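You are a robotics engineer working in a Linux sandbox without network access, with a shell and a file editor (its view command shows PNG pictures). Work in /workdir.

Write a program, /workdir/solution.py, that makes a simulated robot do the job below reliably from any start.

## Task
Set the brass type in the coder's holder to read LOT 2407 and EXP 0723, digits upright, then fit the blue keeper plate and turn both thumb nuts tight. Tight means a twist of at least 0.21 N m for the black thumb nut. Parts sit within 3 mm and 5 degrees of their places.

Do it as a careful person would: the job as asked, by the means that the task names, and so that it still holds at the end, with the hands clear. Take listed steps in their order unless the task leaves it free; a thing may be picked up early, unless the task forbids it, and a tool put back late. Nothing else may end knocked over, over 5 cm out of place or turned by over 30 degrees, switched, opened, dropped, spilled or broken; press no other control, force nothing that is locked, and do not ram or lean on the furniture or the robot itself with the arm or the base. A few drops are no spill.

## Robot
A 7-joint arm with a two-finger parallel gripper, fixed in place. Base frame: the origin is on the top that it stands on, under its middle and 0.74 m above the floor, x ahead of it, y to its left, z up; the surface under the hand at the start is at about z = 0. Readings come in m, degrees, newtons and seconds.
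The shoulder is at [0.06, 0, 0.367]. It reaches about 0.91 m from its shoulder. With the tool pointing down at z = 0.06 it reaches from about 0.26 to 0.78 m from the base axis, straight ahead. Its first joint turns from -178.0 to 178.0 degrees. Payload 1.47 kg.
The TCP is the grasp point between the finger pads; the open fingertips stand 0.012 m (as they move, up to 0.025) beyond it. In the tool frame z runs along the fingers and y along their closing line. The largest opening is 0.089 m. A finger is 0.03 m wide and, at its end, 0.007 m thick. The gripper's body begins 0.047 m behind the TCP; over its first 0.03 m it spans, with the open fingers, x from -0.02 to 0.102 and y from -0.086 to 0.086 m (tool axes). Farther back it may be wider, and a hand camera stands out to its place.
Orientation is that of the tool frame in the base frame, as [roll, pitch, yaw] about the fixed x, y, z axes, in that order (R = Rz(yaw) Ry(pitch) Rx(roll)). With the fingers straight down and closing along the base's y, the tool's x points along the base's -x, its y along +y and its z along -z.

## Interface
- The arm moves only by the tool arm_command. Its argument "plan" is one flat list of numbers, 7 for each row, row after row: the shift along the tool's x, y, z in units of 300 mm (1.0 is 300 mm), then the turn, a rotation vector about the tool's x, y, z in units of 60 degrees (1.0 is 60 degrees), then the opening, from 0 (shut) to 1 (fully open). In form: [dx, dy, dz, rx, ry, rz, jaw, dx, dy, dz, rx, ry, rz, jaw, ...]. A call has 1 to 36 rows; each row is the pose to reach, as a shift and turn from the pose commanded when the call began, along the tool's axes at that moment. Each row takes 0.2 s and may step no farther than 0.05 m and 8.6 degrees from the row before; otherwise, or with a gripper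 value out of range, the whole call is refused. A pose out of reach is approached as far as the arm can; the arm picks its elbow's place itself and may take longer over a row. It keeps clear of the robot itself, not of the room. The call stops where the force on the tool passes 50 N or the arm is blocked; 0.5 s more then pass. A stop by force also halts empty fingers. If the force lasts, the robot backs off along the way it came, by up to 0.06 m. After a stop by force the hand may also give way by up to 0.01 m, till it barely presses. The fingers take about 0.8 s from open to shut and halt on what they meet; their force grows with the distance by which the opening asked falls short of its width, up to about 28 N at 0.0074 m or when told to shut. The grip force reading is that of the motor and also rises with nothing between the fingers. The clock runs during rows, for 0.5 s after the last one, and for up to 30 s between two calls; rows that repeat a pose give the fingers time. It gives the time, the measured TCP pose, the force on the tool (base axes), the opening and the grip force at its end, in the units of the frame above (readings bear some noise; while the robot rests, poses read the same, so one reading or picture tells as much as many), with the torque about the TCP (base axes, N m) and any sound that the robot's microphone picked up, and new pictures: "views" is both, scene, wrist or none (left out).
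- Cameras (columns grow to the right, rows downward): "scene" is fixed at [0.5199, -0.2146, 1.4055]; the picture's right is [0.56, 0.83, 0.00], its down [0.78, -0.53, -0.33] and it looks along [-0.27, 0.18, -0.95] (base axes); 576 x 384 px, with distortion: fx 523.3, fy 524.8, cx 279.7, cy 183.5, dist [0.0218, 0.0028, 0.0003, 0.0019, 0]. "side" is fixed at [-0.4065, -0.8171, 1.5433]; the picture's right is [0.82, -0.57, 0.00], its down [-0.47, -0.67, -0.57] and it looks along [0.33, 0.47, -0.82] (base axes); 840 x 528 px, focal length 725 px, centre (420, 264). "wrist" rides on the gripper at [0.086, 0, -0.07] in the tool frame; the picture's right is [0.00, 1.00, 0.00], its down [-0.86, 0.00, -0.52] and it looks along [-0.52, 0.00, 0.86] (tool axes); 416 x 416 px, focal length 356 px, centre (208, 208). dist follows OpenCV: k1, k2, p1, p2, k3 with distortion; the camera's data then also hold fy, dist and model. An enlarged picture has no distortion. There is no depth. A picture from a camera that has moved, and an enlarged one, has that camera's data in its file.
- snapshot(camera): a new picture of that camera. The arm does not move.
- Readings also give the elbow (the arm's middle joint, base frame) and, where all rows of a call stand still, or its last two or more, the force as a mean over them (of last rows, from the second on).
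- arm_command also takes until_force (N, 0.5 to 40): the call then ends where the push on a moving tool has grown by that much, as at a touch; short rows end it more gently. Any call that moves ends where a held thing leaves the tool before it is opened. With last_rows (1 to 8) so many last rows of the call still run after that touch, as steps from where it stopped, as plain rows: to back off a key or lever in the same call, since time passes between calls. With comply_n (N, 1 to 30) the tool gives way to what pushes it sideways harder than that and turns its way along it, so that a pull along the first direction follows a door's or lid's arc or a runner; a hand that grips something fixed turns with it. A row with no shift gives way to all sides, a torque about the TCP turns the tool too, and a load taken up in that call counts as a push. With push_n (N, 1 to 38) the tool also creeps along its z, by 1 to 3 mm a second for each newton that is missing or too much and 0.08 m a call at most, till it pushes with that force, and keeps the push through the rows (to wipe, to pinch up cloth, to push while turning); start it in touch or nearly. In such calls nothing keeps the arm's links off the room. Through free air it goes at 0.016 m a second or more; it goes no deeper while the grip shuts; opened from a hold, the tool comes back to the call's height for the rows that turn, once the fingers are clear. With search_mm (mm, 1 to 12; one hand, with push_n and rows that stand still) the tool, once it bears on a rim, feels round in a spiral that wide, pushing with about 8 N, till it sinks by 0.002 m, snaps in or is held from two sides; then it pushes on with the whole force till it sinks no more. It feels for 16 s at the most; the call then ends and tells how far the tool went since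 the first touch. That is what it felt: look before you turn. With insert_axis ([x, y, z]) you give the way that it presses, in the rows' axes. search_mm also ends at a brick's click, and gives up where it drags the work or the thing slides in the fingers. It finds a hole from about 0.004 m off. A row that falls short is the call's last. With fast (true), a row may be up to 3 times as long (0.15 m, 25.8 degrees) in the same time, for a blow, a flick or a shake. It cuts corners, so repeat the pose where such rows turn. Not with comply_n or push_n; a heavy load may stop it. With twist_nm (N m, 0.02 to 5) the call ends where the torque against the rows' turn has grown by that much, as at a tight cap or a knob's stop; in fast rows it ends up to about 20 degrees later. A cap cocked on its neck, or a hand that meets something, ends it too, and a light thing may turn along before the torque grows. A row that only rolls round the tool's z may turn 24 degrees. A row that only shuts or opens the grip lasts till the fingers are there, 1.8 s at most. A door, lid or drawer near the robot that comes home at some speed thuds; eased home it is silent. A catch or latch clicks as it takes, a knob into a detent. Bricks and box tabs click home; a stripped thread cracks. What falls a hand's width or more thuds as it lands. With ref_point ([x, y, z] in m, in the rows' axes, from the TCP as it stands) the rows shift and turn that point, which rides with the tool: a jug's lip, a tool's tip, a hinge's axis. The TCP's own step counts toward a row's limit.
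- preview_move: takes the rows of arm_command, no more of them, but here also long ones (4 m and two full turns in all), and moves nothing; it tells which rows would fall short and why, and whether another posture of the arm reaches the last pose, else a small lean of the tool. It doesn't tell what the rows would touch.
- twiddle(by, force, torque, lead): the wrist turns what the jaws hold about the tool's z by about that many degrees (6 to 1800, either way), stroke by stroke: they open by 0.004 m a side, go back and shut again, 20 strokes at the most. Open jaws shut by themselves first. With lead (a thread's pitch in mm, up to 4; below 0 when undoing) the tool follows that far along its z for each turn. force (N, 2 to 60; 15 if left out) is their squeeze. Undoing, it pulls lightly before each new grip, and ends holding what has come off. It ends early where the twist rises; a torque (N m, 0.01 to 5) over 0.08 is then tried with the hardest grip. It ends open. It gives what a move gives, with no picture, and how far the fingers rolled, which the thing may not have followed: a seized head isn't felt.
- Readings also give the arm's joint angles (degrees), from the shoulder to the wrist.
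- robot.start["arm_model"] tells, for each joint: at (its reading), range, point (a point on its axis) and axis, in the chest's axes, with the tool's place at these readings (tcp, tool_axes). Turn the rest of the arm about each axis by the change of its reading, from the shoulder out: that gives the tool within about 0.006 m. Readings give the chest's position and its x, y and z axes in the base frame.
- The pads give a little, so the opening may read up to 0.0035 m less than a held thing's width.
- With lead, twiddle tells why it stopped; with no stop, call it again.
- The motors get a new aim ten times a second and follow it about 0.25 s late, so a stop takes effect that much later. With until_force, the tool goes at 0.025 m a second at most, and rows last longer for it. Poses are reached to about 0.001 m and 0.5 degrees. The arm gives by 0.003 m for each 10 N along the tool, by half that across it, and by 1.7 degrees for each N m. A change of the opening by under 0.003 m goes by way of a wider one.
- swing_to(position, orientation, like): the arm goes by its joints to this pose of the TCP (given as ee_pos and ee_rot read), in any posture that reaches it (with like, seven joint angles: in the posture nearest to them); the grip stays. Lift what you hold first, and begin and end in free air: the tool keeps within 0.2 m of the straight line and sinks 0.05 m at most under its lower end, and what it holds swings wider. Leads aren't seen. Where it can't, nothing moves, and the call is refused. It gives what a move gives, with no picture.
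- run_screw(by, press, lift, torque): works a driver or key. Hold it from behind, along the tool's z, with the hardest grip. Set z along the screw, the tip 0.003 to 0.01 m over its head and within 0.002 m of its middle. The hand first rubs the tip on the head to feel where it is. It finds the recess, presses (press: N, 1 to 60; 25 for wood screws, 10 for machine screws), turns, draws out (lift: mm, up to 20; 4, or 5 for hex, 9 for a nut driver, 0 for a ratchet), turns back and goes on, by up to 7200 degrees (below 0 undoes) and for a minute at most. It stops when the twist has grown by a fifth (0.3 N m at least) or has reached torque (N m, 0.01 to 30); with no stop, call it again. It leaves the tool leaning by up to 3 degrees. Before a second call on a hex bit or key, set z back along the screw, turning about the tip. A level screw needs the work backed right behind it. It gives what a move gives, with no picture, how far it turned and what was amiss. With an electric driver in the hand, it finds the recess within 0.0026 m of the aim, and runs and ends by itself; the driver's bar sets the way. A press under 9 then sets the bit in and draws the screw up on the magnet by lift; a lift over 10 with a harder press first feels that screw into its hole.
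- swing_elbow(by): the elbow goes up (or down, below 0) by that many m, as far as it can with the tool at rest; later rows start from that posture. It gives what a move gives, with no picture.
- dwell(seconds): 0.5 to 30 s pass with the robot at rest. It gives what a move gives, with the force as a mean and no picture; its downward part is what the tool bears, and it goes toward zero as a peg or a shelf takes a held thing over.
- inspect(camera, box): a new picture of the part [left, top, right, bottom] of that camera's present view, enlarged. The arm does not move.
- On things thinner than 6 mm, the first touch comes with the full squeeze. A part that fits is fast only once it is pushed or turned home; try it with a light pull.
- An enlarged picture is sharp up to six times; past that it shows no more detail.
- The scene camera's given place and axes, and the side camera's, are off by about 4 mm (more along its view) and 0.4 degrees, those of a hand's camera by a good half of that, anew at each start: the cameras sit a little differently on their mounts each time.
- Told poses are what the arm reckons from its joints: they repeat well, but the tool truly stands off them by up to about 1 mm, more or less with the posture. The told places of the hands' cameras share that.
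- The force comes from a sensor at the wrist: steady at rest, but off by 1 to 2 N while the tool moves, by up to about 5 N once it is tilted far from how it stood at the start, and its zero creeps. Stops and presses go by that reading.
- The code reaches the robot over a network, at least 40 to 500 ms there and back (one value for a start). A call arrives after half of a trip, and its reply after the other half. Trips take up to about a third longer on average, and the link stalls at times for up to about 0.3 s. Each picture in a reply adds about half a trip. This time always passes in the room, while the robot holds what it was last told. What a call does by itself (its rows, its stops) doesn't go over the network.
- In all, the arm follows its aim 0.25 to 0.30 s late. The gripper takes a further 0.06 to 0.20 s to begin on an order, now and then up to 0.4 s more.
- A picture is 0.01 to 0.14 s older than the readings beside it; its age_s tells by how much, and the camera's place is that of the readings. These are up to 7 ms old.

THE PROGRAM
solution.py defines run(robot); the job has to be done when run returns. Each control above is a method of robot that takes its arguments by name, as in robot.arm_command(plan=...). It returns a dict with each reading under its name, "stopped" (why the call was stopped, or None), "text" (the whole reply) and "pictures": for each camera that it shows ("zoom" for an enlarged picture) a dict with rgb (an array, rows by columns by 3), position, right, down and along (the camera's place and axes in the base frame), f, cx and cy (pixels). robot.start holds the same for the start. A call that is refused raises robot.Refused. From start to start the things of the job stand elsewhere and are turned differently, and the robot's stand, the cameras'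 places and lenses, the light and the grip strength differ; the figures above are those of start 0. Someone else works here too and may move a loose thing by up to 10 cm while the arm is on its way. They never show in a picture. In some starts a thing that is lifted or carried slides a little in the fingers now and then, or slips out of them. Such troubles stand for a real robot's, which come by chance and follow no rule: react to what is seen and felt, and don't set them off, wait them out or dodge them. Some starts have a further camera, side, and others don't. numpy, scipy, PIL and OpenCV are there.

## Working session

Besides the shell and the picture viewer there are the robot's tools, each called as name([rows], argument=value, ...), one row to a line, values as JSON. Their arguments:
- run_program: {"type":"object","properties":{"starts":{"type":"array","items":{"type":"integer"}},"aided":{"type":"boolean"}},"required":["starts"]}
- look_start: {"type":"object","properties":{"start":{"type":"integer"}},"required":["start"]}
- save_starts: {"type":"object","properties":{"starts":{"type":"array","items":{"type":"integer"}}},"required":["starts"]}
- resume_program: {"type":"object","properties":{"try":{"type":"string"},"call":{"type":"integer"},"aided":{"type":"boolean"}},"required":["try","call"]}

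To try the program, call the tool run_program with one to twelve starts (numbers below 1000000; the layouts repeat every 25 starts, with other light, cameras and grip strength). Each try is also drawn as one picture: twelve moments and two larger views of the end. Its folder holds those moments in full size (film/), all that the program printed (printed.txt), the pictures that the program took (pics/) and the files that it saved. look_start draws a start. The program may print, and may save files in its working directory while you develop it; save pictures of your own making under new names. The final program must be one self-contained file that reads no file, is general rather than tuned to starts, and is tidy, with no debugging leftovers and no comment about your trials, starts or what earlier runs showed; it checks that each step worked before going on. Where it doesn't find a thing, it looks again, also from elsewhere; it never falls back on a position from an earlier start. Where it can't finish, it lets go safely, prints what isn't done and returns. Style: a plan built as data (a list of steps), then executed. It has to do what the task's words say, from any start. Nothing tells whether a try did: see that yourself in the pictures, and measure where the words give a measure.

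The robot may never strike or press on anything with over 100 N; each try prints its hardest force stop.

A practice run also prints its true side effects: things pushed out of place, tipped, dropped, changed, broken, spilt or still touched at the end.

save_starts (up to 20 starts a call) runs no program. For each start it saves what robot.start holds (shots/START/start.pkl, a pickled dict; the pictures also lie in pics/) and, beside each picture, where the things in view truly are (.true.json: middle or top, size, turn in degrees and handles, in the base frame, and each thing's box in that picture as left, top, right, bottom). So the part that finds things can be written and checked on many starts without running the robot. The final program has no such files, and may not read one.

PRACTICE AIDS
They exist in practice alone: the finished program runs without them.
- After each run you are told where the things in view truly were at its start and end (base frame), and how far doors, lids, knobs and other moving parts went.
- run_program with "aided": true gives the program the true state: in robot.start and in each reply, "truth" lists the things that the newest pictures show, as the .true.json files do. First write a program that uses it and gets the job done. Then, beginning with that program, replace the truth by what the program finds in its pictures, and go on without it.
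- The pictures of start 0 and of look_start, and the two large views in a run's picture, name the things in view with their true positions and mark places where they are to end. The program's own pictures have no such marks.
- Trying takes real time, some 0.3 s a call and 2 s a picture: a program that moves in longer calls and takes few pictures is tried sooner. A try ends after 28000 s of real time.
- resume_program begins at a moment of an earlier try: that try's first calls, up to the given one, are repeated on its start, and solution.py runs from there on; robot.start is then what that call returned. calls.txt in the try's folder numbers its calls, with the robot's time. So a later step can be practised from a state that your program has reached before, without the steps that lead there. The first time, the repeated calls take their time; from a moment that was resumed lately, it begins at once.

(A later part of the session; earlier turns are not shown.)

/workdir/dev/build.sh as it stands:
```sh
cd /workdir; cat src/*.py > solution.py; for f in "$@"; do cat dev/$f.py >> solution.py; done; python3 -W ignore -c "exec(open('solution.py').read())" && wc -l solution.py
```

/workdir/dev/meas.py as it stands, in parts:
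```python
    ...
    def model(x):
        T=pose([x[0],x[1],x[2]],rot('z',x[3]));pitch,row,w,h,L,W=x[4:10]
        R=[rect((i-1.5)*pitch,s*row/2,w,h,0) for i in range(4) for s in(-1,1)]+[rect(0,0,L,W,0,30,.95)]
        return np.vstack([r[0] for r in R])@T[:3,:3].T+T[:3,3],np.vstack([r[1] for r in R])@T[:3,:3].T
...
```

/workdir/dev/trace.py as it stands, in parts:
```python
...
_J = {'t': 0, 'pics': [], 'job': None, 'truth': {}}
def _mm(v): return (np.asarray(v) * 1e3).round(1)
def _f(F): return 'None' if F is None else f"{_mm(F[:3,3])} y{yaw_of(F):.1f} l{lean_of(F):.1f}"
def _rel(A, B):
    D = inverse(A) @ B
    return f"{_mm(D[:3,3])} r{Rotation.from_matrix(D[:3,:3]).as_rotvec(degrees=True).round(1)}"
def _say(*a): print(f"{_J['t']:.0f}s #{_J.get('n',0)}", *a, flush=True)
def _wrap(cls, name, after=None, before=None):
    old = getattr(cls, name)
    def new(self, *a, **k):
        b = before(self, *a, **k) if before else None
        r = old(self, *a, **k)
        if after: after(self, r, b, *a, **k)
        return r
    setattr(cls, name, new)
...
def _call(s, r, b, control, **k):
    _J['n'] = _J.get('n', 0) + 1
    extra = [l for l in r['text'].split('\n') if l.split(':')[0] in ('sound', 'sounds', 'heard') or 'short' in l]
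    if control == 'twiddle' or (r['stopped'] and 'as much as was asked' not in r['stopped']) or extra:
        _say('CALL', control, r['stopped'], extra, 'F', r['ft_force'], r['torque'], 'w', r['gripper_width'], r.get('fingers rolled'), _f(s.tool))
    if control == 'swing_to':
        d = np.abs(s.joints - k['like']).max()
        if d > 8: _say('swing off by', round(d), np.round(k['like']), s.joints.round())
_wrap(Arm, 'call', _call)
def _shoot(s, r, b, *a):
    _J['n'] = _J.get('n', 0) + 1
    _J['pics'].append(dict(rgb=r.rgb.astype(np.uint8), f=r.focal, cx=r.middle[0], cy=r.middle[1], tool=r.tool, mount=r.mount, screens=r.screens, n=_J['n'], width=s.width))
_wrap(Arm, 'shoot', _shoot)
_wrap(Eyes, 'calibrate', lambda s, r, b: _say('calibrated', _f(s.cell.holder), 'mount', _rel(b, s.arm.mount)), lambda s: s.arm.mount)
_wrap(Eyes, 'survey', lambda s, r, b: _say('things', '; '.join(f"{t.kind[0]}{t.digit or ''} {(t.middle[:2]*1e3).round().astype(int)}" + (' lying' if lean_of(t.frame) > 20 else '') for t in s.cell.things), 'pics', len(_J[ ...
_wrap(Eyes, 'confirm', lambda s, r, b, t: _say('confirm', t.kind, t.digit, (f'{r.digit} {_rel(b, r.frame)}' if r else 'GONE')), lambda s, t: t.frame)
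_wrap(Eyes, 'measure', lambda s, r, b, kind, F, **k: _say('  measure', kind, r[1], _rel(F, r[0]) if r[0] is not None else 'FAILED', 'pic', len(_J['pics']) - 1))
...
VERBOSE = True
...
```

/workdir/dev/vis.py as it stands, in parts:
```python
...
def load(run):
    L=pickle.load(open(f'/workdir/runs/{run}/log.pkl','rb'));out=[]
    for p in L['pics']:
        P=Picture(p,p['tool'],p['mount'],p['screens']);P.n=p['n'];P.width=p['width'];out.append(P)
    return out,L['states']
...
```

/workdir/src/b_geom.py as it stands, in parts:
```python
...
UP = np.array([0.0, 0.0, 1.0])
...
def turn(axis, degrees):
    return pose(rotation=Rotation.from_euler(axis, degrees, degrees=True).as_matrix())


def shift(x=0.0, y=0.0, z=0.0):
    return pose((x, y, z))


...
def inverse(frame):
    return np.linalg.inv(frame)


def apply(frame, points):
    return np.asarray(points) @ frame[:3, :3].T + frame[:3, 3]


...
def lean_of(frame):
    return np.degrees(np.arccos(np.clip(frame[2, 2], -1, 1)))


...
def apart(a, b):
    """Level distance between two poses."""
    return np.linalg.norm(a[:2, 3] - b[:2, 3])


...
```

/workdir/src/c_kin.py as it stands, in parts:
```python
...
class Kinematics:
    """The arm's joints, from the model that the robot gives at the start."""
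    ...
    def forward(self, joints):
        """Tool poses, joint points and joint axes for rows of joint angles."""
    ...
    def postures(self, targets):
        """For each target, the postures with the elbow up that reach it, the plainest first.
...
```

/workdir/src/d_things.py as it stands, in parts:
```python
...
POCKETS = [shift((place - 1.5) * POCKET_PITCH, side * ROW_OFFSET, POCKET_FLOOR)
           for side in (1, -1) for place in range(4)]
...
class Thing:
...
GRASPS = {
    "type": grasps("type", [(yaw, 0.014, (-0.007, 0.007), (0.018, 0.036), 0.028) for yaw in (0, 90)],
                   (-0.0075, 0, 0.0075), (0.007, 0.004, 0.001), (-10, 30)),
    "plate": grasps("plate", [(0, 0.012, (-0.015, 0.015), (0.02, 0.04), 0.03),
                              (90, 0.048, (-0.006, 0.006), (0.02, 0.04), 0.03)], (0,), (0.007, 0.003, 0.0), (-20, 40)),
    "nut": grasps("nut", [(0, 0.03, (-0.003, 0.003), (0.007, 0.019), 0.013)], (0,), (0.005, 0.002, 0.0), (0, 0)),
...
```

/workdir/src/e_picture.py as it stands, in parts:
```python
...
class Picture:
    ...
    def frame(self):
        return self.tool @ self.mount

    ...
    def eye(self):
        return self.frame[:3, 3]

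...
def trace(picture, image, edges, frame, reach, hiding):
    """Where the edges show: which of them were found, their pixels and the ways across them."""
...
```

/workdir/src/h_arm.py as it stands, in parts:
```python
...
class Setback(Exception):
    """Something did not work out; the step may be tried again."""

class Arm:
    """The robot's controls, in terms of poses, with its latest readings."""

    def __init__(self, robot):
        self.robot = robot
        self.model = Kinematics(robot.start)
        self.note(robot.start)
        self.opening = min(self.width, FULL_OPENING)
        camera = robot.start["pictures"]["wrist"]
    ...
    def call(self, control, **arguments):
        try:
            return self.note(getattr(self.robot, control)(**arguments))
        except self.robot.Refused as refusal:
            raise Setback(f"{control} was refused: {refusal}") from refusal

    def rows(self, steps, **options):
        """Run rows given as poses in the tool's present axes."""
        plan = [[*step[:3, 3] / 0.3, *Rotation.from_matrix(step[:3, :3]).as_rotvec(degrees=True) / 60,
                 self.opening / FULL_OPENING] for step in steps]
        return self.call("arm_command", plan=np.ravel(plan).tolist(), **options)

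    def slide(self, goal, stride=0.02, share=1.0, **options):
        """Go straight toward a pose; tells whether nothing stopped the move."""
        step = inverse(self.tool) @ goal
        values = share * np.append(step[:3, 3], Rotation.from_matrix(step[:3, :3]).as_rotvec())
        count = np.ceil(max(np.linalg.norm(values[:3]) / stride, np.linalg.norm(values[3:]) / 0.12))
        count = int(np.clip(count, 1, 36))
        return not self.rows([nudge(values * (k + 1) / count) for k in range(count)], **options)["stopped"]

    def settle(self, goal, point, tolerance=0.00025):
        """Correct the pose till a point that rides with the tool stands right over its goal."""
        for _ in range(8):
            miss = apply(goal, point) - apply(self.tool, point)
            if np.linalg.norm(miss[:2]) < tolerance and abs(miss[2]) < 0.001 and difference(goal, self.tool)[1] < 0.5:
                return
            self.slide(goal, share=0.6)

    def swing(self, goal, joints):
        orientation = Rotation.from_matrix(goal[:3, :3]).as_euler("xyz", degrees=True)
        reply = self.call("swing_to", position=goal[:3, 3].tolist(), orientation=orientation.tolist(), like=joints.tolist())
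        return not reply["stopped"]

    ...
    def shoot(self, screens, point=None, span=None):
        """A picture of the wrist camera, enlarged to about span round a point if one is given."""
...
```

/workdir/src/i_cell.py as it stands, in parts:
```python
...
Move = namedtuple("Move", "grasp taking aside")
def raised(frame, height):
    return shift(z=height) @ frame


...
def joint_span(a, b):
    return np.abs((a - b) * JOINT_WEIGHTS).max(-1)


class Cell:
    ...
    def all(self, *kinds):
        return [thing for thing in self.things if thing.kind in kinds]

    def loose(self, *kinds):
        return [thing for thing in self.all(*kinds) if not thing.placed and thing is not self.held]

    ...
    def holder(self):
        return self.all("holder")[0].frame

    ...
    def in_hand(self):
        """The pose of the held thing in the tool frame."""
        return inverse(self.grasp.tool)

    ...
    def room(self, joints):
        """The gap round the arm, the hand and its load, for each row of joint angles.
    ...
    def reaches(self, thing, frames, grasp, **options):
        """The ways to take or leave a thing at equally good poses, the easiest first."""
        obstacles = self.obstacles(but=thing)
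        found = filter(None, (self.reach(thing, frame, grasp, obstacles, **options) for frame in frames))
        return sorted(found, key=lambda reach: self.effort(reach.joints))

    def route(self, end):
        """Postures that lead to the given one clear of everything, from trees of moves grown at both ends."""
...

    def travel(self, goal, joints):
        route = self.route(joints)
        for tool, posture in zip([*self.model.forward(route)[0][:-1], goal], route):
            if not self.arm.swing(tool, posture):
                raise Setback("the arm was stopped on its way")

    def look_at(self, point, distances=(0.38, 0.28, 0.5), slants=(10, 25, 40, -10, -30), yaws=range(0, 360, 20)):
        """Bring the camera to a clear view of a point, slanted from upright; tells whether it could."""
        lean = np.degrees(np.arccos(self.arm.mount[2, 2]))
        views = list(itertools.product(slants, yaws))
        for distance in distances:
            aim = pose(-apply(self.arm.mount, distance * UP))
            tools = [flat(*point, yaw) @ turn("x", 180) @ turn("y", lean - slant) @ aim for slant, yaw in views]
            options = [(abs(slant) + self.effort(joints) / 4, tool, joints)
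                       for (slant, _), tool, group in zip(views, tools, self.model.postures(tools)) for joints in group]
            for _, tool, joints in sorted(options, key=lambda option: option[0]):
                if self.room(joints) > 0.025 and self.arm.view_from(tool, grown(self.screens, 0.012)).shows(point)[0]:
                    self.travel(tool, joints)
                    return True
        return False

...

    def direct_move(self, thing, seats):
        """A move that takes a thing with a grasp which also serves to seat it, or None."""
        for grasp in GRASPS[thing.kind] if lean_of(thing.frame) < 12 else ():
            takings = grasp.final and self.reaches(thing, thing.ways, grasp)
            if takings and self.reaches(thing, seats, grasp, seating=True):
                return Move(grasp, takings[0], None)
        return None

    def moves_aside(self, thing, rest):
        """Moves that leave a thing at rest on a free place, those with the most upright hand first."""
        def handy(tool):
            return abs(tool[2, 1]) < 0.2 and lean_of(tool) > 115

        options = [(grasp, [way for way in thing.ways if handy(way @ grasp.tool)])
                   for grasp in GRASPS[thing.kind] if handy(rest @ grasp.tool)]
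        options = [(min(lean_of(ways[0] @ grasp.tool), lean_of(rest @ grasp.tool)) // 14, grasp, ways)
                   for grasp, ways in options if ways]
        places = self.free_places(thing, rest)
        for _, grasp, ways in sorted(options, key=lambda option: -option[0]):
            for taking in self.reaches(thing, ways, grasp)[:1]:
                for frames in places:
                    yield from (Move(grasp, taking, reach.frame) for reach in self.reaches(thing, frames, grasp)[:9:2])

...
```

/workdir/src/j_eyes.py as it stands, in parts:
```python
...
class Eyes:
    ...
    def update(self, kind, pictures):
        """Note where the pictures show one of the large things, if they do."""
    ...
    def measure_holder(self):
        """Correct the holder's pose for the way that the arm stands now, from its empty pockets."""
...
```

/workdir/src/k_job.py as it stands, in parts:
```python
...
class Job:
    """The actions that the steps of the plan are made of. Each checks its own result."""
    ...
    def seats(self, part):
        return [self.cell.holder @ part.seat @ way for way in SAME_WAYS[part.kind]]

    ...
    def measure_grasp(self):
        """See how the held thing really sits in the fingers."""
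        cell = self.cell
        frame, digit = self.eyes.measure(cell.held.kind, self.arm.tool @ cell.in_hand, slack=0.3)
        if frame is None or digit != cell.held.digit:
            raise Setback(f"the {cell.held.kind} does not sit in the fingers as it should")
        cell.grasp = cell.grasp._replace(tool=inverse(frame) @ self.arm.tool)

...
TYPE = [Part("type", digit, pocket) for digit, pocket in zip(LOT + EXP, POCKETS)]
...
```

View /workdir/runs/013_start12/film.png

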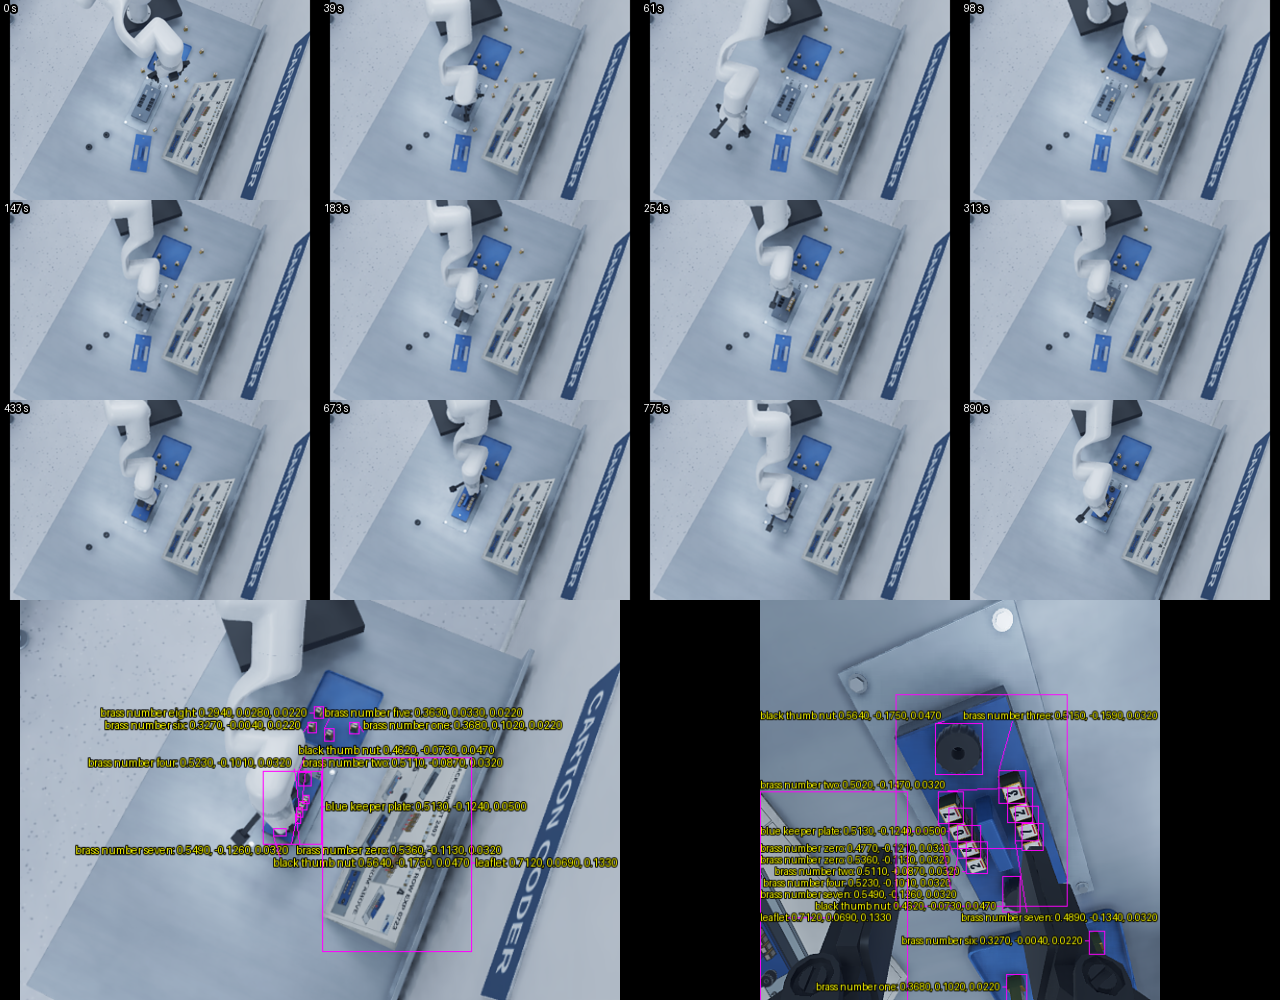

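```bash
cd /workdir; python3 - <<'E'
p='dev/trace.py';s=open(p).read()
s=s.replace("""    _J['n'] = _J.get('n', 0) + 1
    extra""","""    extra""")
s=s.replace("_wrap(Arm, 'call', _call)","""_wrap(Arm, 'call', _call)
_ocall = Arm.call
def _call2(s, control, **k):
    _J['n'] = _J.get('n', 0) + 1
    try: return _ocall(s, control, **k)
    except Setback:
        _say('REFUSED', control, s.joints.round(), _f(s.tool), np.round(k.get('like', 0)), _mm(k.get('position', 0))); raise
Arm.call = _call2""")
open(p,'w').write(s)
E
cat > dev/mkstate.py <<'E'
"mkstate RUN STEPINDEX [CALL]: writes dev/state.py; prints the call to resume at"
import pickle,sys,base64
L=pickle.load(open(f'/workdir/runs/{sys.argv[1]}/log.pkl','rb'));k=int(sys.argv[2])
S=[s for s in L['states']];name,n,T,m=S[k];print(name,'call',n)
T=[{a:(b.tolist() if hasattr(b,'tolist') else b) for a,b in t.items()} for t in T]
open('/workdir/dev/state.py','w').write(f'''
_T={T!r}
def _job(robot):
    r=robot.snapshot(camera="wrist");robot.start["pictures"]=r["pictures"]
    job=_Job(robot);job.arm.mount=np.array({m.tolist()!r});_J["n"]={int(sys.argv[3]) if len(sys.argv)>3 else n}+1
    for t in _T:
        th=Thing(t["kind"],np.array(t["frame"]),t["digit"]);vars(th).update({{k:v for k,v in t.items() if k!="frame"}});job.cell.things.append(th)
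    return job
_Job=Job;Job=_job
PLAN=PLAN[[s.name for s in PLAN].index({name!r}):]
''')
E
python3 dev/mkstate.py 013_start1 4 127
cat > dev/x.py <<'E'

def run(robot):
    job=Job(robot);a,c=job.arm,job.cell;a.opening=0
    print(a.joints,_f(a.tool))
    th=min(c.loose('type'),key=lambda t:apart(t.frame,a.tool));c.held=th;g=GRASPS['type'][0];c.grasp=g._replace(tool=inverse(raised(th.frame,.07))@a.tool)
    r=c.reaches(th,job.seats(TYPE[2]),c.grasp,seating=True)[0]
    R=c.route(r.joints);print(np.round(R))
    def sw(q,tag):
        try: a.swing(a.model.forward(q)[0][0],np.array(q));print(tag,'ok',np.round(q),a.joints);return True
        except Setback as e: print(tag,e)
    q0=a.joints.copy()
    for f in (1,.5,.2,.05):
        if sw(q0+f*(R[0]-q0),f):break
    try:
        print(robot.preview_move(plan=[0,0,-.3,0,0,0,0])['text'])
        a.slide(raised(a.tool,.08));print('raised',a.joints,_f(a.tool))
        R=c.route(r.joints);print(np.round(R))
        for q in R: sw(q,'again')
    except Exception as e: print(e)
E
sh dev/build.sh trace state x; sed -n 120,132p runs/013_start1/calls.txt | cut -c1-330
```

```text
set the 0 in place 3 of LOT call 105
1678 solution.py
120 144.4 s inspect
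121 144.5 s snapshot
122 145.5 s arm_command
123 146.8 s arm_command
124 147.6 s arm_command
125 149.4 s arm_command
126 150.7 s arm_command
127 152.3 s arm_command
```

resume_program(try="013_start1", call=127)

```text
start 1: the program ran to its end; ended at 156 s after 7 calls; force stops 0; side effects: cd slug0 is still touched; picture: runs/014_start1/film.png
truly, at the start (base frame, m): brass number zero middle [0.255, 0.053, 0.018], turned -46.0 degrees; brass number zero middle [0.619, -0.072, 0.018], turned 99.0 degrees; brass number two middle [0.461, 0.146, 0.018], turned 95.0 degrees; brass number two middle [0.438, 0.244, 0.018], turned 111.0 degrees; brass number three middle [0.255, -0.055, 0.018], turned -81.0 degrees; brass number four middle [0.479, -0.029, 0.022], turned -135.0 degrees; brass number seven middle [0.351, 0.096, 0.022], turned 131.0 degrees; brass number seven middle [0.447, -0.259, 0.018], turned 63.0 degrees; blue keeper plate middle [0.765, -0.407, 0.02], turned 138.0 degrees; black thumb nut middle [0.621, -0.476, 0.01], turned -163.0 degrees; black thumb nut middle [0.551, -0.487, 0.01], turned -12.0 degrees; brass number five middle [0.434, -0.038, 0.022], turned -50.0 degrees; brass number one middle [0.438, 0.031, 0.022], turned -41.0 degrees; brass number six middle [0.397, -0.075, 0.022], turned -45.0 degrees; brass number eight middle [0.365, -0.042, 0.022], turned -47.0 degrees; blue type tray middle [0.385, 0.011, 0.007], turned -45.0 degrees
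truly, at the end (base frame, m): brass number zero middle [0.475, 0.037, 0.184], turned -50.0 degrees; brass number zero middle [0.62, -0.078, 0.018], turned 88.0 degrees; brass number two middle [0.581, -0.159, 0.032], turned -45.0 degrees; brass number two middle [0.438, 0.244, 0.018], turned 111.0 degrees; brass number three middle [0.255, -0.055, 0.018], turned -81.0 degrees; brass number four middle [0.594, -0.171, 0.032], turned -45.0 degrees; brass number seven middle [0.351, 0.096, 0.022], turned 131.0 degrees; brass number seven middle [0.447, -0.259, 0.018], turned 63.0 degrees; blue keeper plate middle [0.765, -0.407, 0.02], turned 138.0 degrees; black thumb nut middle [0.621, -0.476, 0.01], turned -163.0 degrees; black thumb nut middle [0.551, -0.487, 0.01], turned -12.0 degrees; brass number one middle [0.438, 0.031, 0.022], turned -41.0 degrees; brass number five middle [0.434, -0.038, 0.022], turned -50.0 degrees; blue type tray middle [0.385, 0.011, 0.007], turned -45.0 degrees; brass number six middle [0.397, -0.075, 0.022], turned -45.0 degrees; brass number eight middle [0.365, -0.042, 0.022], turned -47.0 degrees
[-38.3  10.2  59.6 153.6 156.9 -22.9 -92.3] [260.3  47.1 116. ] y-45.4 l179.9
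[[-29.  23.  30. 127.  78.  10. -33.]
 [-19.  36.   0. 100.  -0.  43.  26.]]
152s #129 REFUSED swing_to [-38.  10.  60. 154. 157. -23. -92.] [260.3  47.1 116. ] y-45.4 l179.9 [-29.  23.  30. 127.  78.  10. -33.] [604.5   1.3 161.9]
1 swing_to was refused: it found no way there; nothing moved
154s #130 swing off by 8 [-33.  17.  45. 140. 118.  -6. -63.] [-35.  18.  45. 139. 125.  -7. -71.]
0.5 ok [-33.  17.  45. 140. 118.  -6. -63.] [-34.6  17.6  45.  138.6 124.7  -7.3 -70.7]
every row is in reach
raised [-72.9  24.7  86.9 133.4 133.1 -26.5 -83.4] [468.9  26.9 209.8] y-50.8 l154.9
[[-46.  30.  43. 117.  66.   8. -29.]
 [-19.  36.   0. 100.  -0.  43.  26.]]
156s #132 REFUSED swing_to [-73.  25.  87. 133. 133. -26. -83.] [468.9  26.9 209.8] y-50.8 l154.9 [-46.  30.  43. 117.  66.   8. -29.] [676.5 -54.2 214.6]
again swing_to was refused: it found no way there; nothing moved
156s #133 REFUSED swing_to [-73.  25.  87. 133. 133. -26. -83.] [468.9  26.9 209.8] y-50.8 l154.9 [-19.  36.   0. 100.  -0.  43.  26.] [ 610.7 -190.7  130.1]
again swing_to was refused: it found no way there; nothing moved
```

```bash
cd /workdir; cat > dev/t9.py <<'E'
exec(open('/workdir/dev/vis.py').read())
K=Kinematics(pickle.load(open('/workdir/shots/1/start.pkl','rb')))
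for a,b in (([-38,10,60,154,157,-23,-92],[-29,23,30,127,78,10,-33]),([-73,25,87,133,133,-26,-83],[-46,30,43,117,66,8,-29]),([-73,25,87,133,133,-26,-83],[-19,36,0,100,0,43,26])):
    Q=np.linspace(a,b,7);T=K.forward(Q)[0];L=np.linspace(T[0,:3,3],T[-1,:3,3],7)
    print([(np.round(t[:3,3]*1e3).astype(int).tolist(),round(180-lean_of(t))) for t in T],np.linalg.norm(T[:,:3,3]-L,axis=1).max())
E
python3 -W ignore dev/t9.py; cat dev/e6.py | head -40; grep -h 'swing\|flip' runs/011*/printed.txt | cut -c1-220 | head -20
```

```text
[([257, 48, 116], 0), ([332, 42, 115], 9), ([403, 35, 120], 18), ([468, 28, 130], 25), ([525, 20, 143], 31), ([571, 11, 155], 35), ([606, -1, 164], 37)] 0.038696576906333
[([474, 28, 212], 26), ([525, 6, 215], 32), ([570, -14, 218], 38), ([608, -30, 222], 42), ([639, -43, 224], 45), ([662, -53, 222], 46), ([677, -61, 216], 45)] 0.03651155734670699
[([474, 28, 212], 26), ([572, -12, 219], 38), ([641, -39, 225], 46), ([679, -55, 217], 46), ([685, -74, 191], 38), ([660, -114, 155], 23), ([617, -192, 135], 1)] 0.1432663148748104
def run(robot):
    a=Arm(robot);np.set_printoptions(precision=1,suppress=True)
    def D(x,y,z,yaw=90): return flat(x,y,z,yaw)@turn('x',180)
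    def go(T,tag='',**k):
        step=inverse(a.tool)@T;t0=a.t
        ok=a.slide(T,**k);print(tag,T[:3,3]*1e3,'err',(a.tool[:3,3]-T[:3,3])*1e3,round(difference(T,a.tool)[1],1),a.joints.round().astype(int).tolist(),round(a.t-t0,1),'' if ok else a.r['stopped'][:90])
    def sw(T,q):
        try: a.swing(T,np.array(q,float));print('swing',q,'->',a.joints.round().astype(int).tolist(),(a.tool[:3,3]-T[:3,3])*1e3)
        except robot.Refused as e: print('refused',str(e)[:100])
    n0=a.note
    def note(r): a.r=r;a.t=r['time_s'];return n0(r)
    a.note=note;a.t=0
    a.grip(0.028)
    def seq():
        go(D(.275,-.045,.13));go(D(.275,-.045,.075));go(D(.275,-.045,.13));go(D(.251,-.045,.13));go(D(.251,-.045,.10));go(D(.251,-.045,.075),stride=.003,until_force=6);go(D(.251,-.045,.13));go(D(.225,-.045,.13));go(D(.225,-.045,.075));go(D(.225,-.045,.13));go(D(.33,-.045,.15))
    T=D(.33,-.045,.2);sw(T,a.model.postures([T])[0][0].round())
    seq()
    for k in (0,1):
        Q=a.model.postures([T])[0];Q=Q[np.abs(Q[:,4])>90];print(Q.round())
        T=D(.30,-.045,.09);Q=a.model.postures([T])[0];Q=Q[np.abs(Q[:,4])>125]
        if len(Q)>k:
            go(D(.36,-.045,.25));T2=D(.36,-.045,.25);q,g=a.model.solve(T2,[Q[k]],30);print(g)
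            sw(T2,q[0].round());seq()
swing [ -9. -27.  -0. 166.  -0.  42. -99.] -> [-9, -27, -1, 166, -1, 42, -99] [ 0.  -0.3  0.3]
swing [  66.   13.  -83.  128. -163.  -52.   62.] -> [66, 14, -84, 128, -162, -52, 61] [-0.1 -0.2  0.1]
swing [-83.  13.  83. 128. 163. -52. 101.] -> [-82, 13, 83, 128, 163, -52, 101] [0.  0.2 0. ]
```

```bash
cd /workdir; cat > dev/x.py <<'E'

def run(robot):
    job=Job(robot);a,c=job.arm,job.cell;a.opening=0
    th=min(c.loose('type'),key=lambda t:apart(t.frame,a.tool));c.held=th;g=GRASPS['type'][0];c.grasp=g._replace(tool=inverse(raised(th.frame,.07))@a.tool)
    def sw(q,tag):
        q=np.array(q,float);T=a.model.forward(q)[0][0];room=c.room(np.linspace(a.joints,q,12)).min()
        if room<.005: print(tag,'skip');return
        try: a.swing(T,q);print(tag,'ok',_f(T),a.joints);return True
        except Setback as e: print(tag,'NO',room);return False
    sw([-38,-5,60,140,157,-40,-92],'up')
    sw([-75,-5,60,140,157,-40,-92],'aside')
    sw([-65,5,30,127,78,10,-33],'tilt')
    sw([-50,5,0,120,0,20,-33],'tilt nat')
    sw([-50,5,0,120,0,55,-33],'nat')
    L=c.all('leaflet')[0].frame
    for y,z in ((-.1,.25),(-.05,.25),(0,.25),(.04,.25),(-.1,.17),(-.05,.17),(-.02,.17),(0.01,.17)):
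        T=L@shift(-.1,y,z)@turn('z',-90)@turn('x',180);P=a.model.postures([T])[0]
        if len(P): sw(P[0],f'leaf {y} {z}')
E
sh dev/build.sh trace state x
```

```text
1677 solution.py
```

resume_program(try="013_start1", call=127)

```text
start 1: the program ran to its end; ended at 156 s after 14 calls; force stops 0; side effects: cd slug0 is still touched; picture: runs/015_start1/film.png
truly, at the start (base frame, m): brass number zero middle [0.255, 0.053, 0.018], turned -46.0 degrees; brass number zero middle [0.619, -0.072, 0.018], turned 99.0 degrees; brass number two middle [0.461, 0.146, 0.018], turned 95.0 degrees; brass number two middle [0.438, 0.244, 0.018], turned 111.0 degrees; brass number three middle [0.255, -0.055, 0.018], turned -81.0 degrees; brass number four middle [0.479, -0.029, 0.022], turned -135.0 degrees; brass number seven middle [0.351, 0.096, 0.022], turned 131.0 degrees; brass number seven middle [0.447, -0.259, 0.018], turned 63.0 degrees; blue keeper plate middle [0.765, -0.407, 0.02], turned 138.0 degrees; black thumb nut middle [0.621, -0.476, 0.01], turned -163.0 degrees; black thumb nut middle [0.551, -0.487, 0.01], turned -12.0 degrees; brass number five middle [0.434, -0.038, 0.022], turned -50.0 degrees; brass number one middle [0.438, 0.031, 0.022], turned -41.0 degrees; brass number six middle [0.397, -0.075, 0.022], turned -45.0 degrees; brass number eight middle [0.365, -0.042, 0.022], turned -47.0 degrees; blue type tray middle [0.385, 0.011, 0.007], turned -45.0 degrees
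truly, at the end (base frame, m): brass number zero middle [0.3, -0.166, 0.201], turned -85.0 degrees; brass number zero middle [0.62, -0.078, 0.018], turned 88.0 degrees; brass number two middle [0.581, -0.159, 0.032], turned -45.0 degrees; brass number two middle [0.438, 0.244, 0.018], turned 111.0 degrees; brass number three middle [0.255, -0.055, 0.018], turned -81.0 degrees; brass number four middle [0.594, -0.171, 0.032], turned -45.0 degrees; brass number seven middle [0.351, 0.096, 0.022], turned 131.0 degrees; brass number seven middle [0.447, -0.259, 0.018], turned 63.0 degrees; blue keeper plate middle [0.765, -0.407, 0.02], turned 138.0 degrees; black thumb nut middle [0.621, -0.476, 0.01], turned -163.0 degrees; black thumb nut middle [0.551, -0.487, 0.01], turned -12.0 degrees; brass number six middle [0.397, -0.075, 0.022], turned -45.0 degrees; brass number eight middle [0.365, -0.042, 0.022], turned -47.0 degrees; brass number five middle [0.434, -0.038, 0.022], turned -50.0 degrees; blue type tray middle [0.385, 0.011, 0.007], turned -45.0 degrees; brass number one middle [0.438, 0.031, 0.022], turned -41.0 degrees
up ok [351.5  14.4 230.6] y-48.2 l160.5 [-38.9  -4.9  60.9 139.9 156.9 -40.1 -91.9]
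aside ok [ 301.5 -163.8  230.6] y-85.2 l160.5 [-68.8  -4.5  54.4 140.2 155.7 -40.3 -90.3]
155s #131 REFUSED swing_to [-69.  -4.  54. 140. 156. -40. -90.] [ 301.1 -163.9  231. ] y-85.2 l160.3 [-65.   5.  30. 127.  78.  10. -33.] [ 517.5 -357.2  321.7]
tilt NO 0.03
155s #132 REFUSED swing_to [-69.  -4.  54. 140. 156. -40. -90.] [ 301.1 -163.9  231. ] y-85.2 l160.3 [-50.   5.   0. 120.   0.  20. -33.] [ 450.1 -464.7  362.9]
tilt nat NO 0.03
155s #133 REFUSED swing_to [-69.  -4.  54. 140. 156. -40. -90.] [ 301.1 -163.9  231. ] y-85.2 l160.3 [-50.   5.   0. 120.   0.  55. -33.] [ 368.  -366.8  274.7]
nat NO 0.03
155s #134 REFUSED swing_to [-69.  -4.  54. 140. 156. -40. -90.] [ 301.1 -163.9  231. ] y-85.2 l160.3 [ -4.   7.  -0. 121.   0.  51. 134.] [540. -32. 250.]
leaf -0.1 0.25 NO 0.03
155s #135 REFUSED swing_to [-69.  -4.  54. 140. 156. -40. -90.] [ 301.1 -163.9  231. ] y-85.2 l160.3 [  0.  14.  -0. 113.   0.  53. 138.] [577.1   1.6 250. ]
leaf -0.05 0.25 NO 0.03
155s #136 REFUSED swing_to [-69.  -4.  54. 140. 156. -40. -90.] [ 301.1 -163.9  231. ] y-85.2 l160.3 [  4.  20.  -0. 103.   0.  56. 141.] [614.1  35.1 250. ]
leaf 0 0.25 NO 0.03
155s #137 REFUSED swing_to [-69.  -4.  54. 140. 156. -40. -90.] [ 301.1 -163.9  231. ] y-85.2 l160.3 [  6.  26.  -0.  95.   0.  59. 144.] [643.8  62.  250. ]
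leaf 0.04 0.25 NO 0.008928950730843543
155s #138 REFUSED swing_to [-69.  -4.  54. 140. 156. -40. -90.] [ 301.1 -163.9  231. ] y-85.2 l160.3 [ -4.  16.  -0. 125.   0.  39. 134.] [540. -32. 170.]
leaf -0.1 0.17 NO 0.03
155s #139 REFUSED swing_to [-69.  -4.  54. 140. 156. -40. -90.] [ 301.1 -163.9  231. ] y-85.2 l160.3 [  0.  21.  -0. 117.   0.  42. 138.] [577.1   1.6 170. ]
leaf -0.05 0.17 NO 0.03
155s #140 REFUSED swing_to [-69.  -4.  54. 140. 156. -40. -90.] [ 301.1 -163.9  231. ] y-85.2 l160.3 [  2.  25.  -0. 111.   0.  44. 140.] [599.3  21.7 170. ]
leaf -0.02 0.17 NO 0.03
155s #141 REFUSED swing_to [-69.  -4.  54. 140. 156. -40. -90.] [ 301.1 -163.9  231. ] y-85.2 l160.3 [  4.  29.  -0. 105.   0.  46. 142.] [621.6  41.8 170. ]
leaf 0.01 0.17 NO 0.00985217832787845
```

```bash
cd /workdir; cat > dev/x.py <<'E'

def run(robot):
    job=Job(robot);a,c=job.arm,job.cell;a.opening=0
    th=min(c.loose('type'),key=lambda t:apart(t.frame,a.tool));c.held=th;g=GRASPS['type'][0];c.grasp=g._replace(tool=inverse(raised(th.frame,.07))@a.tool)
    def sw(q,tag):
        q=np.array(q,float);T=a.model.forward(q)[0][0];room=c.room(np.linspace(a.joints,q,12)).min()
        if room<.005: print(tag,'skip');return
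        try: robot.swing_to
        except: pass
        try: _ocall(a,'swing_to',position=T[:3,3].tolist(),orientation=Rotation.from_matrix(T[:3,:3]).as_euler('xyz',degrees=True).tolist(),like=q.tolist());print(tag,'ok',round(180-lean_of(T)),a.joints);return True
        except Setback as e: print(tag,'NO',round(180-lean_of(T)));return False
    sw([-38,-5,60,140,157,-40,-92],'up')
    sw([-75,-5,60,140,157,-40,-92],'aside')
    for q6 in (-30,-22,-14,-6,5,15): sw([-69,-4,54,140,156,q6,-90],f'q6 {q6}')
    sw([-69,-4,54,140,156,-40,-90],'back')
    q0=a.joints.copy();q1=np.array([-50,5,0,120,0,55,-33])
    for f in np.arange(.1,1.01,.1): sw(q0+f*(q1-q0),f'f {f:.1f}')
E
sh dev/build.sh trace state x
```

```text
1676 solution.py
```

resume_program(try="013_start1", call=127)

```text
start 1: the program ran to its end; ended at 173 s after 20 calls; force stops 0; side effects: cd slug0 is still touched; picture: runs/016_start1/film.png
truly, at the start (base frame, m): brass number zero middle [0.255, 0.053, 0.018], turned -46.0 degrees; brass number zero middle [0.619, -0.072, 0.018], turned 99.0 degrees; brass number two middle [0.461, 0.146, 0.018], turned 95.0 degrees; brass number two middle [0.438, 0.244, 0.018], turned 111.0 degrees; brass number three middle [0.255, -0.055, 0.018], turned -81.0 degrees; brass number four middle [0.479, -0.029, 0.022], turned -135.0 degrees; brass number seven middle [0.351, 0.096, 0.022], turned 131.0 degrees; brass number seven middle [0.447, -0.259, 0.018], turned 63.0 degrees; blue keeper plate middle [0.765, -0.407, 0.02], turned 138.0 degrees; black thumb nut middle [0.621, -0.476, 0.01], turned -163.0 degrees; black thumb nut middle [0.551, -0.487, 0.01], turned -12.0 degrees; brass number five middle [0.434, -0.038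, 0.022], turned -50.0 degrees; brass number one middle [0.438, 0.031, 0.022], turned -41.0 degrees; brass number six middle [0.397, -0.075, 0.022], turned -45.0 degrees; brass number eight middle [0.365, -0.042, 0.022], turned -47.0 degrees; blue type tray middle [0.385, 0.011, 0.007], turned -45.0 degrees
truly, at the end (base frame, m): brass number zero middle [0.36, -0.364, 0.246], turned -17.0 degrees; brass number zero middle [0.62, -0.078, 0.018], turned 88.0 degrees; brass number two middle [0.581, -0.159, 0.032], turned -45.0 degrees; brass number two middle [0.438, 0.244, 0.018], turned 111.0 degrees; brass number three middle [0.255, -0.055, 0.018], turned -81.0 degrees; brass number four middle [0.594, -0.171, 0.032], turned -45.0 degrees; brass number seven middle [0.351, 0.096, 0.022], turned 131.0 degrees; brass number seven middle [0.447, -0.259, 0.018], turned 63.0 degrees; blue keeper plate middle [0.765, -0.407, 0.02], turned 138.0 degrees; black thumb nut middle [0.621, -0.476, 0.01], turned -163.0 degrees; black thumb nut middle [0.551, -0.487, 0.01], turned -12.0 degrees; brass number six middle [0.397, -0.075, 0.022], turned -45.0 degrees; brass number eight middle [0.365, -0.042, 0.022], turned -47.0 degrees; brass number five middle [0.434, -0.038, 0.022], turned -50.0 degrees
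up ok 19 [-38.9  -4.9  60.9 139.9 156.9 -40.1 -91.9]
aside ok 19 [-68.5  -4.3  53.8 140.  156.  -40.4 -90.8]
q6 -30 ok 21 [-67.4  -3.9  52.3 140.  156.  -30.  -90.3]
q6 -22 ok 25 [-66.3  -3.6  51.5 139.8 155.3 -22.3 -89.3]
q6 -14 ok 31 [-64.   -3.7  48.9 140.  155.9 -14.1 -90.4]
q6 -6 ok 37 [-70.3  -4.5  56.  140.6 152.9  -5.7 -86. ]
q6 5 ok 47 [-71.   -4.5  56.2 140.3 154.2   5.4 -87.5]
q6 15 ok 56 [-71.3  -4.1  56.3 140.  156.2  15.2 -89.8]
back NO 19
f 0.1 ok 59 [-71.   -3.5  52.5 138.2 140.7  19.5 -84.1]
f 0.2 ok 61 [-71.6  -2.6  49.6 136.  124.8  23.2 -77.9]
f 0.3 ok 60 [-72.9  -1.4  47.1 133.9 108.8  27.6 -72.1]
166s #128 swing off by 11 [-63.  -0.  34. 132.  94.  31. -67.] [-74.  -0.  45. 132.  94.  31. -67.]
f 0.4 ok 57 [-74.2  -0.4  45.1 131.9  93.8  31.3 -67.2]
167s #128 swing off by 15 [-61.   0.  28. 130.  78.  35. -61.] [-76.   0.  43. 130.  79.  35. -62.]
f 0.5 ok 52 [-75.5   0.4  43.1 130.1  78.6  34.8 -61.7]
168s #128 swing off by 18 [-59.   1.  23. 128.  62.  39. -56.] [-77.   2.  41. 128.  62.  39. -55.]
f 0.6 ok 45 [-76.8   1.6  40.8 128.1  62.   38.8 -55.4]
f 0.7 ok 36 [-59.    2.3  19.7 126.   46.6  42.8 -49.8]
f 0.8 ok 25 [-60.    3.4  17.  123.8  30.9  47.3 -44.2]
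172s #128 swing off by 8 [-52.   4.   6. 122.  16.  51. -39.] [-60.   4.  14. 122.  15.  51. -38.]
f 0.9 ok 13 [-60.4   4.1  14.  122.1  15.1  50.9 -38.3]
f 1.0 ok 0 [-50.    4.9   0.1 120.1  -0.2  55.  -32.7]
```

```bash
cd /workdir; python3 - <<'E'
p='src/h_arm.py';s=open(p).read()
s=s.replace('''class Arm:''','''class Refusal(Setback):
    """The robot would not carry out a call."""


class Arm:''').replace('raise Setback(f"{control} was refused','raise Refusal(f"{control} was refused')
open(p,'w').write(s)
p='src/i_cell.py';s=open(p).read()
a=s.index('    def travel(');b=s.index('    def look_at(')
s=s[:a]+'''    def travel(self, goal, joints):
        """Swing to a pose and posture; a swing that the robot refuses is made in halves."""
        route = self.route(joints)
        while route:
            try:
                if not self.arm.swing(self.model.forward(route[0])[0][0] if route[1:] else goal, route[0]):
                    raise Setback("the arm was stopped on its way")
                route.pop(0)
            except Refusal:
                if joint_span(route[0], self.arm.joints) < 6 or len(route) > 30:
                    raise
                route.insert(0, (route[0] + self.arm.joints) / 2)

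'''+s[b:]
a=s.index('    def direct_move(');b=s.index('    def moves_aside(')
s=s[:a]+'''    def direct_move(self, thing, seats):
        """The best move that takes a thing with a grasp which also serves to seat it, or None."""
        best, least = None, np.inf
        for grasp in GRASPS[thing.kind] if lean_of(thing.frame) < 12 else ():
            takings = grasp.final and grasp.cost < least and self.reaches(thing, thing.ways, grasp)
            seatings = takings and self.reaches(thing, seats, grasp, seating=True)
            if seatings:
                cost = grasp.cost + 0.4 * ((abs(takings[0].joints[4]) > 70) != (abs(seatings[0].joints[4]) > 70))
                best, least = (Move(grasp, takings[0], None), cost) if cost < least else (best, least)
        return best

'''+s[b:]
open(p,'w').write(s)
E
python3 dev/mkstate.py 013_start12 5 144
cat > dev/x.py <<'E'

def _xrun(robot):
    global VERBOSE;VERBOSE=False
    job=Job(robot);a,c=job.arm,job.cell;a.opening=0
    th=[t for t in c.loose('type') if t.digit=='7' and t.frame[1,3]>0][0];c.held=th
    seat=c.holder@POCKETS[3];c.grasp=GRASPS['type'][0]._replace(tool=inverse(raised(seat,.07))@a.tool)
    job.measure_grasp();job.eyes.measure_holder();seat=c.holder@POCKETS[3]
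    def trial(name,off,f):
        e=raised(seat@shift(off[0]/1e3,off[1]/1e3),.019)@c.grasp.tool
        a.slide(e,stride=.005);a.settle(e,c.in_hand[:3,3],.0004);t0=_J['t'];r0=_mm((inverse(seat)@a.tool@c.in_hand)[:2,3])
        r=f()
        print(name,off,r0,'->',_rel(seat,a.tool@c.in_hand),round(_J['t']-t0,1),'s',r['ft_force'],(r['stopped'] or '')[:60])
        h=(inverse(seat)@a.tool@c.in_hand)[2,3];a.slide(raised(a.tool,.021-h),stride=.004)
    def A():
        a.slide(raised(a.tool,-.022),stride=.002,until_force=14);return _J['last']
    def B(): return a.rows([np.eye(4)]*12,push_n=8,comply_n=1.5)
    def C(): return a.rows([np.eye(4)]*2,push_n=6,search_mm=2)
    job.eyes.shoot(apply(a.tool@c.in_hand,.02*UP),.07)
    for name,f in (('A',A),('B',B),('C',C)):
        for off in ((0,0),(1.2,0),(-1.2,0),(0,1.2),(0,-1.2)): trial(name,off,f)
        job.measure_grasp()
    job.eyes.shoot(apply(a.tool@c.in_hand,.02*UP),.07)
_run=_xrun
_call=lambda *a,**k:None
E
sed -i "s/_wrap(Arm, 'call', _call)/_wrap(Arm, 'call', lambda *a, **k: _call(*a, **k))/" dev/trace.py; sh dev/build.sh trace state x
```

```text
set the 7 in place 4 of LOT call 131
1697 solution.py
```

resume_program(try="013_start12", call=144)

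```text
start 12: the program ran to its end; ended at 330 s after 88 calls; force stops 0; side effects: cd slug8 is still touched; picture: runs/017_start12/film.png
truly, at the start (base frame, m): brass number zero middle [0.521, 0.022, 0.018], turned -98.0 degrees; brass number zero middle [0.653, -0.128, 0.018], turned -168.0 degrees; brass number two middle [0.493, 0.267, 0.018], turned -116.0 degrees; brass number two middle [0.345, 0.254, 0.018], turned 6.0 degrees; brass number three middle [0.191, 0.224, 0.018], turned -7.0 degrees; brass number four middle [0.465, 0.117, 0.018], turned 37.0 degrees; brass number seven middle [0.338, -0.08, 0.018], turned 0.0 degrees; brass number seven middle [0.479, 0.054, 0.018], turned -178.0 degrees; blue keeper plate middle [0.735, -0.231, 0.02], turned -29.0 degrees; black thumb nut middle [0.595, -0.363, 0.01], turned 14.0 degrees; black thumb nut middle [0.621, -0.461, 0.01], turned -107.0 degrees; leaflet middle [0.712, 0.069, 0.133], turned -45.0 degrees; brass number five middle [0.363, 0.033, 0.022], turned -50.0 degrees; brass number six middle [0.327, -0.004, 0.022], turned -45.0 degrees; brass number one middle [0.368, 0.102, 0.022], turned -41.0 degrees; brass number eight middle [0.294, 0.028, 0.022], turned -47.0 degrees
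truly, at the end (base frame, m): brass number zero middle [0.521, 0.022, 0.018], turned -98.0 degrees; brass number zero middle [0.536, -0.113, 0.032], turned -45.0 degrees; brass number two middle [0.511, -0.087, 0.032], turned -45.0 degrees; brass number two middle [0.345, 0.254, 0.018], turned 6.0 degrees; brass number three middle [0.191, 0.224, 0.018], turned -7.0 degrees; brass number four middle [0.523, -0.101, 0.032], turned -45.0 degrees; brass number seven middle [0.549, -0.126, 0.053], turned -44.0 degrees; brass number seven middle [0.479, 0.054, 0.018], turned -178.0 degrees; blue keeper plate middle [0.735, -0.231, 0.02], turned -29.0 degrees; black thumb nut middle [0.595, -0.363, 0.01], turned 14.0 degrees; black thumb nut middle [0.621, -0.461, 0.01], turned -107.0 degrees; leaflet middle [0.712, 0.069, 0.133], turned -45.0 degrees; brass number five middle [0.363, 0.033, 0.022], turned -50.0 degrees; brass number six middle [0.327, -0.004, 0.022], turned -45.0 degrees; brass number one middle [0.368, 0.102, 0.022], turned -41.0 degrees; brass number eight middle [0.294, 0.028, 0.022], turned -47.0 degrees
173s #146   measure type 7 [ 1.5 -0.4 -3. ] r[ 0.  -1.4  0.2] pic 0
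173s #147   holder [ 0.5  0.3 -0.2] r[ 0. -0. -0.]
A (0, 0) [-0.   0.1] -> [-0.2 -0.4  0. ] r[-0.3  0.4  0.1] 2.8 s [-3.9, 1.3, 7.2] 
A (1.2, 0) [1.5 0.1] -> [ 0.3 -0.1 14.8] r[0.2 0.4 0.1] 2.0 s [-1.1, 0.3, 1.0] stopped in row 7: the force on the tool changed by as much a
A (-1.2, 0) [-1.  -0.1] -> [-0.5 -0.1  0.2] r[-0.2 -0.2 -0. ] 3.0 s [-0.6, -2.2, 4.4] 
A (0, 1.2) [0.2 1. ] -> [ 0.7  0.6 15.2] r[-0.3  0.1 -0. ] 1.8 s [-1.2, 0.5, 1.3] stopped in row 7: the force on the tool changed by as much a
A (0, -1.2) [ 0.2 -1.5] -> [ 0.1 -0.8  0. ] r[-0.2  0.1 -0. ] 2.8 s [-3.4, 1.8, 7.4] 
208s #175   measure type 7 [-1.4  0.  -0.2] r[-0.   1.6 -0.3] pic 3
B (0, 0) [0.3 0.1] -> [-1.6 -0.7  6.8] r[ 0.   0.5 -0.2] 3.0 s [2.3, -0.7, 1.4] 
B (1.2, 0) [1.3 0.2] -> [ 2.4  0.7 16.1] r[ 0.2  0.1 -0.2] 3.0 s [-1.3, 0.3, 7.2] 
B (-1.2, 0) [-1.2  0.2] -> [-1.3 -0.3 -0.4] r[0.2 0.4 0.3] 3.0 s [-0.9, 0.1, 5.6] 
B (0, 1.2) [0.  1.4] -> [-1.6 -0.   1. ] r[-0.1  0.8  0.3] 3.0 s [-0.4, 0.0, 0.2] 
B (0, -1.2) [-0.3 -1.1] -> [-1.3 -0.8 -0.2] r[0.1 0.3 0. ] 3.0 s [-1.9, 2.0, 5.0] 
248s #207   measure type 7 [0.7 0.  0.1] r[ 0.  -0.8  0.1] pic 4
C (0, 0) [-0.1 -0.3] -> [-0.8 -0.6 -0.2] r[ 0.4 -1.1 -0.5] 15.7 s [0.3, -0.3, 1.4] stopped in row 2: it sank and bears again, or is held from t
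C (1.2, 0) [0.9 0.1] -> [-1.  -0.3 -0.2] r[-0.2  0.3  0. ] 6.5 s [-1.3, 0.2, 1.4] stopped in row 2: it sank and bears again, or is held from t
C (-1.2, 0) [-0.9 -0. ] -> [-0.8 -0.2 -0.2] r[-0.2  0.2 -0.7] 18.6 s [-4.3, 0.4, 7.5] 
C (0, 1.2) [-0.2  1. ] -> [-0.7 -0.2 -0.2] r[0.  0.2 0.5] 3.9 s [-0.9, 0.0, 0.9] stopped in row 2: it sank and bears again, or is held from t
C (0, -1.2) [ 0.2 -1.2] -> [-0.8 -0.8 -0.3] r[ 0.5 -1.2  0.5] 16.8 s [0.4, 0.2, 1.7] stopped in row 2: it sank and bears again, or is held from t
330s #231   measure type 7 [ 0.1 -0.  -0. ] r[-0.  -0.3  0. ] pic 5
330s #232 end; real 258 cpu 2 pics 7
```

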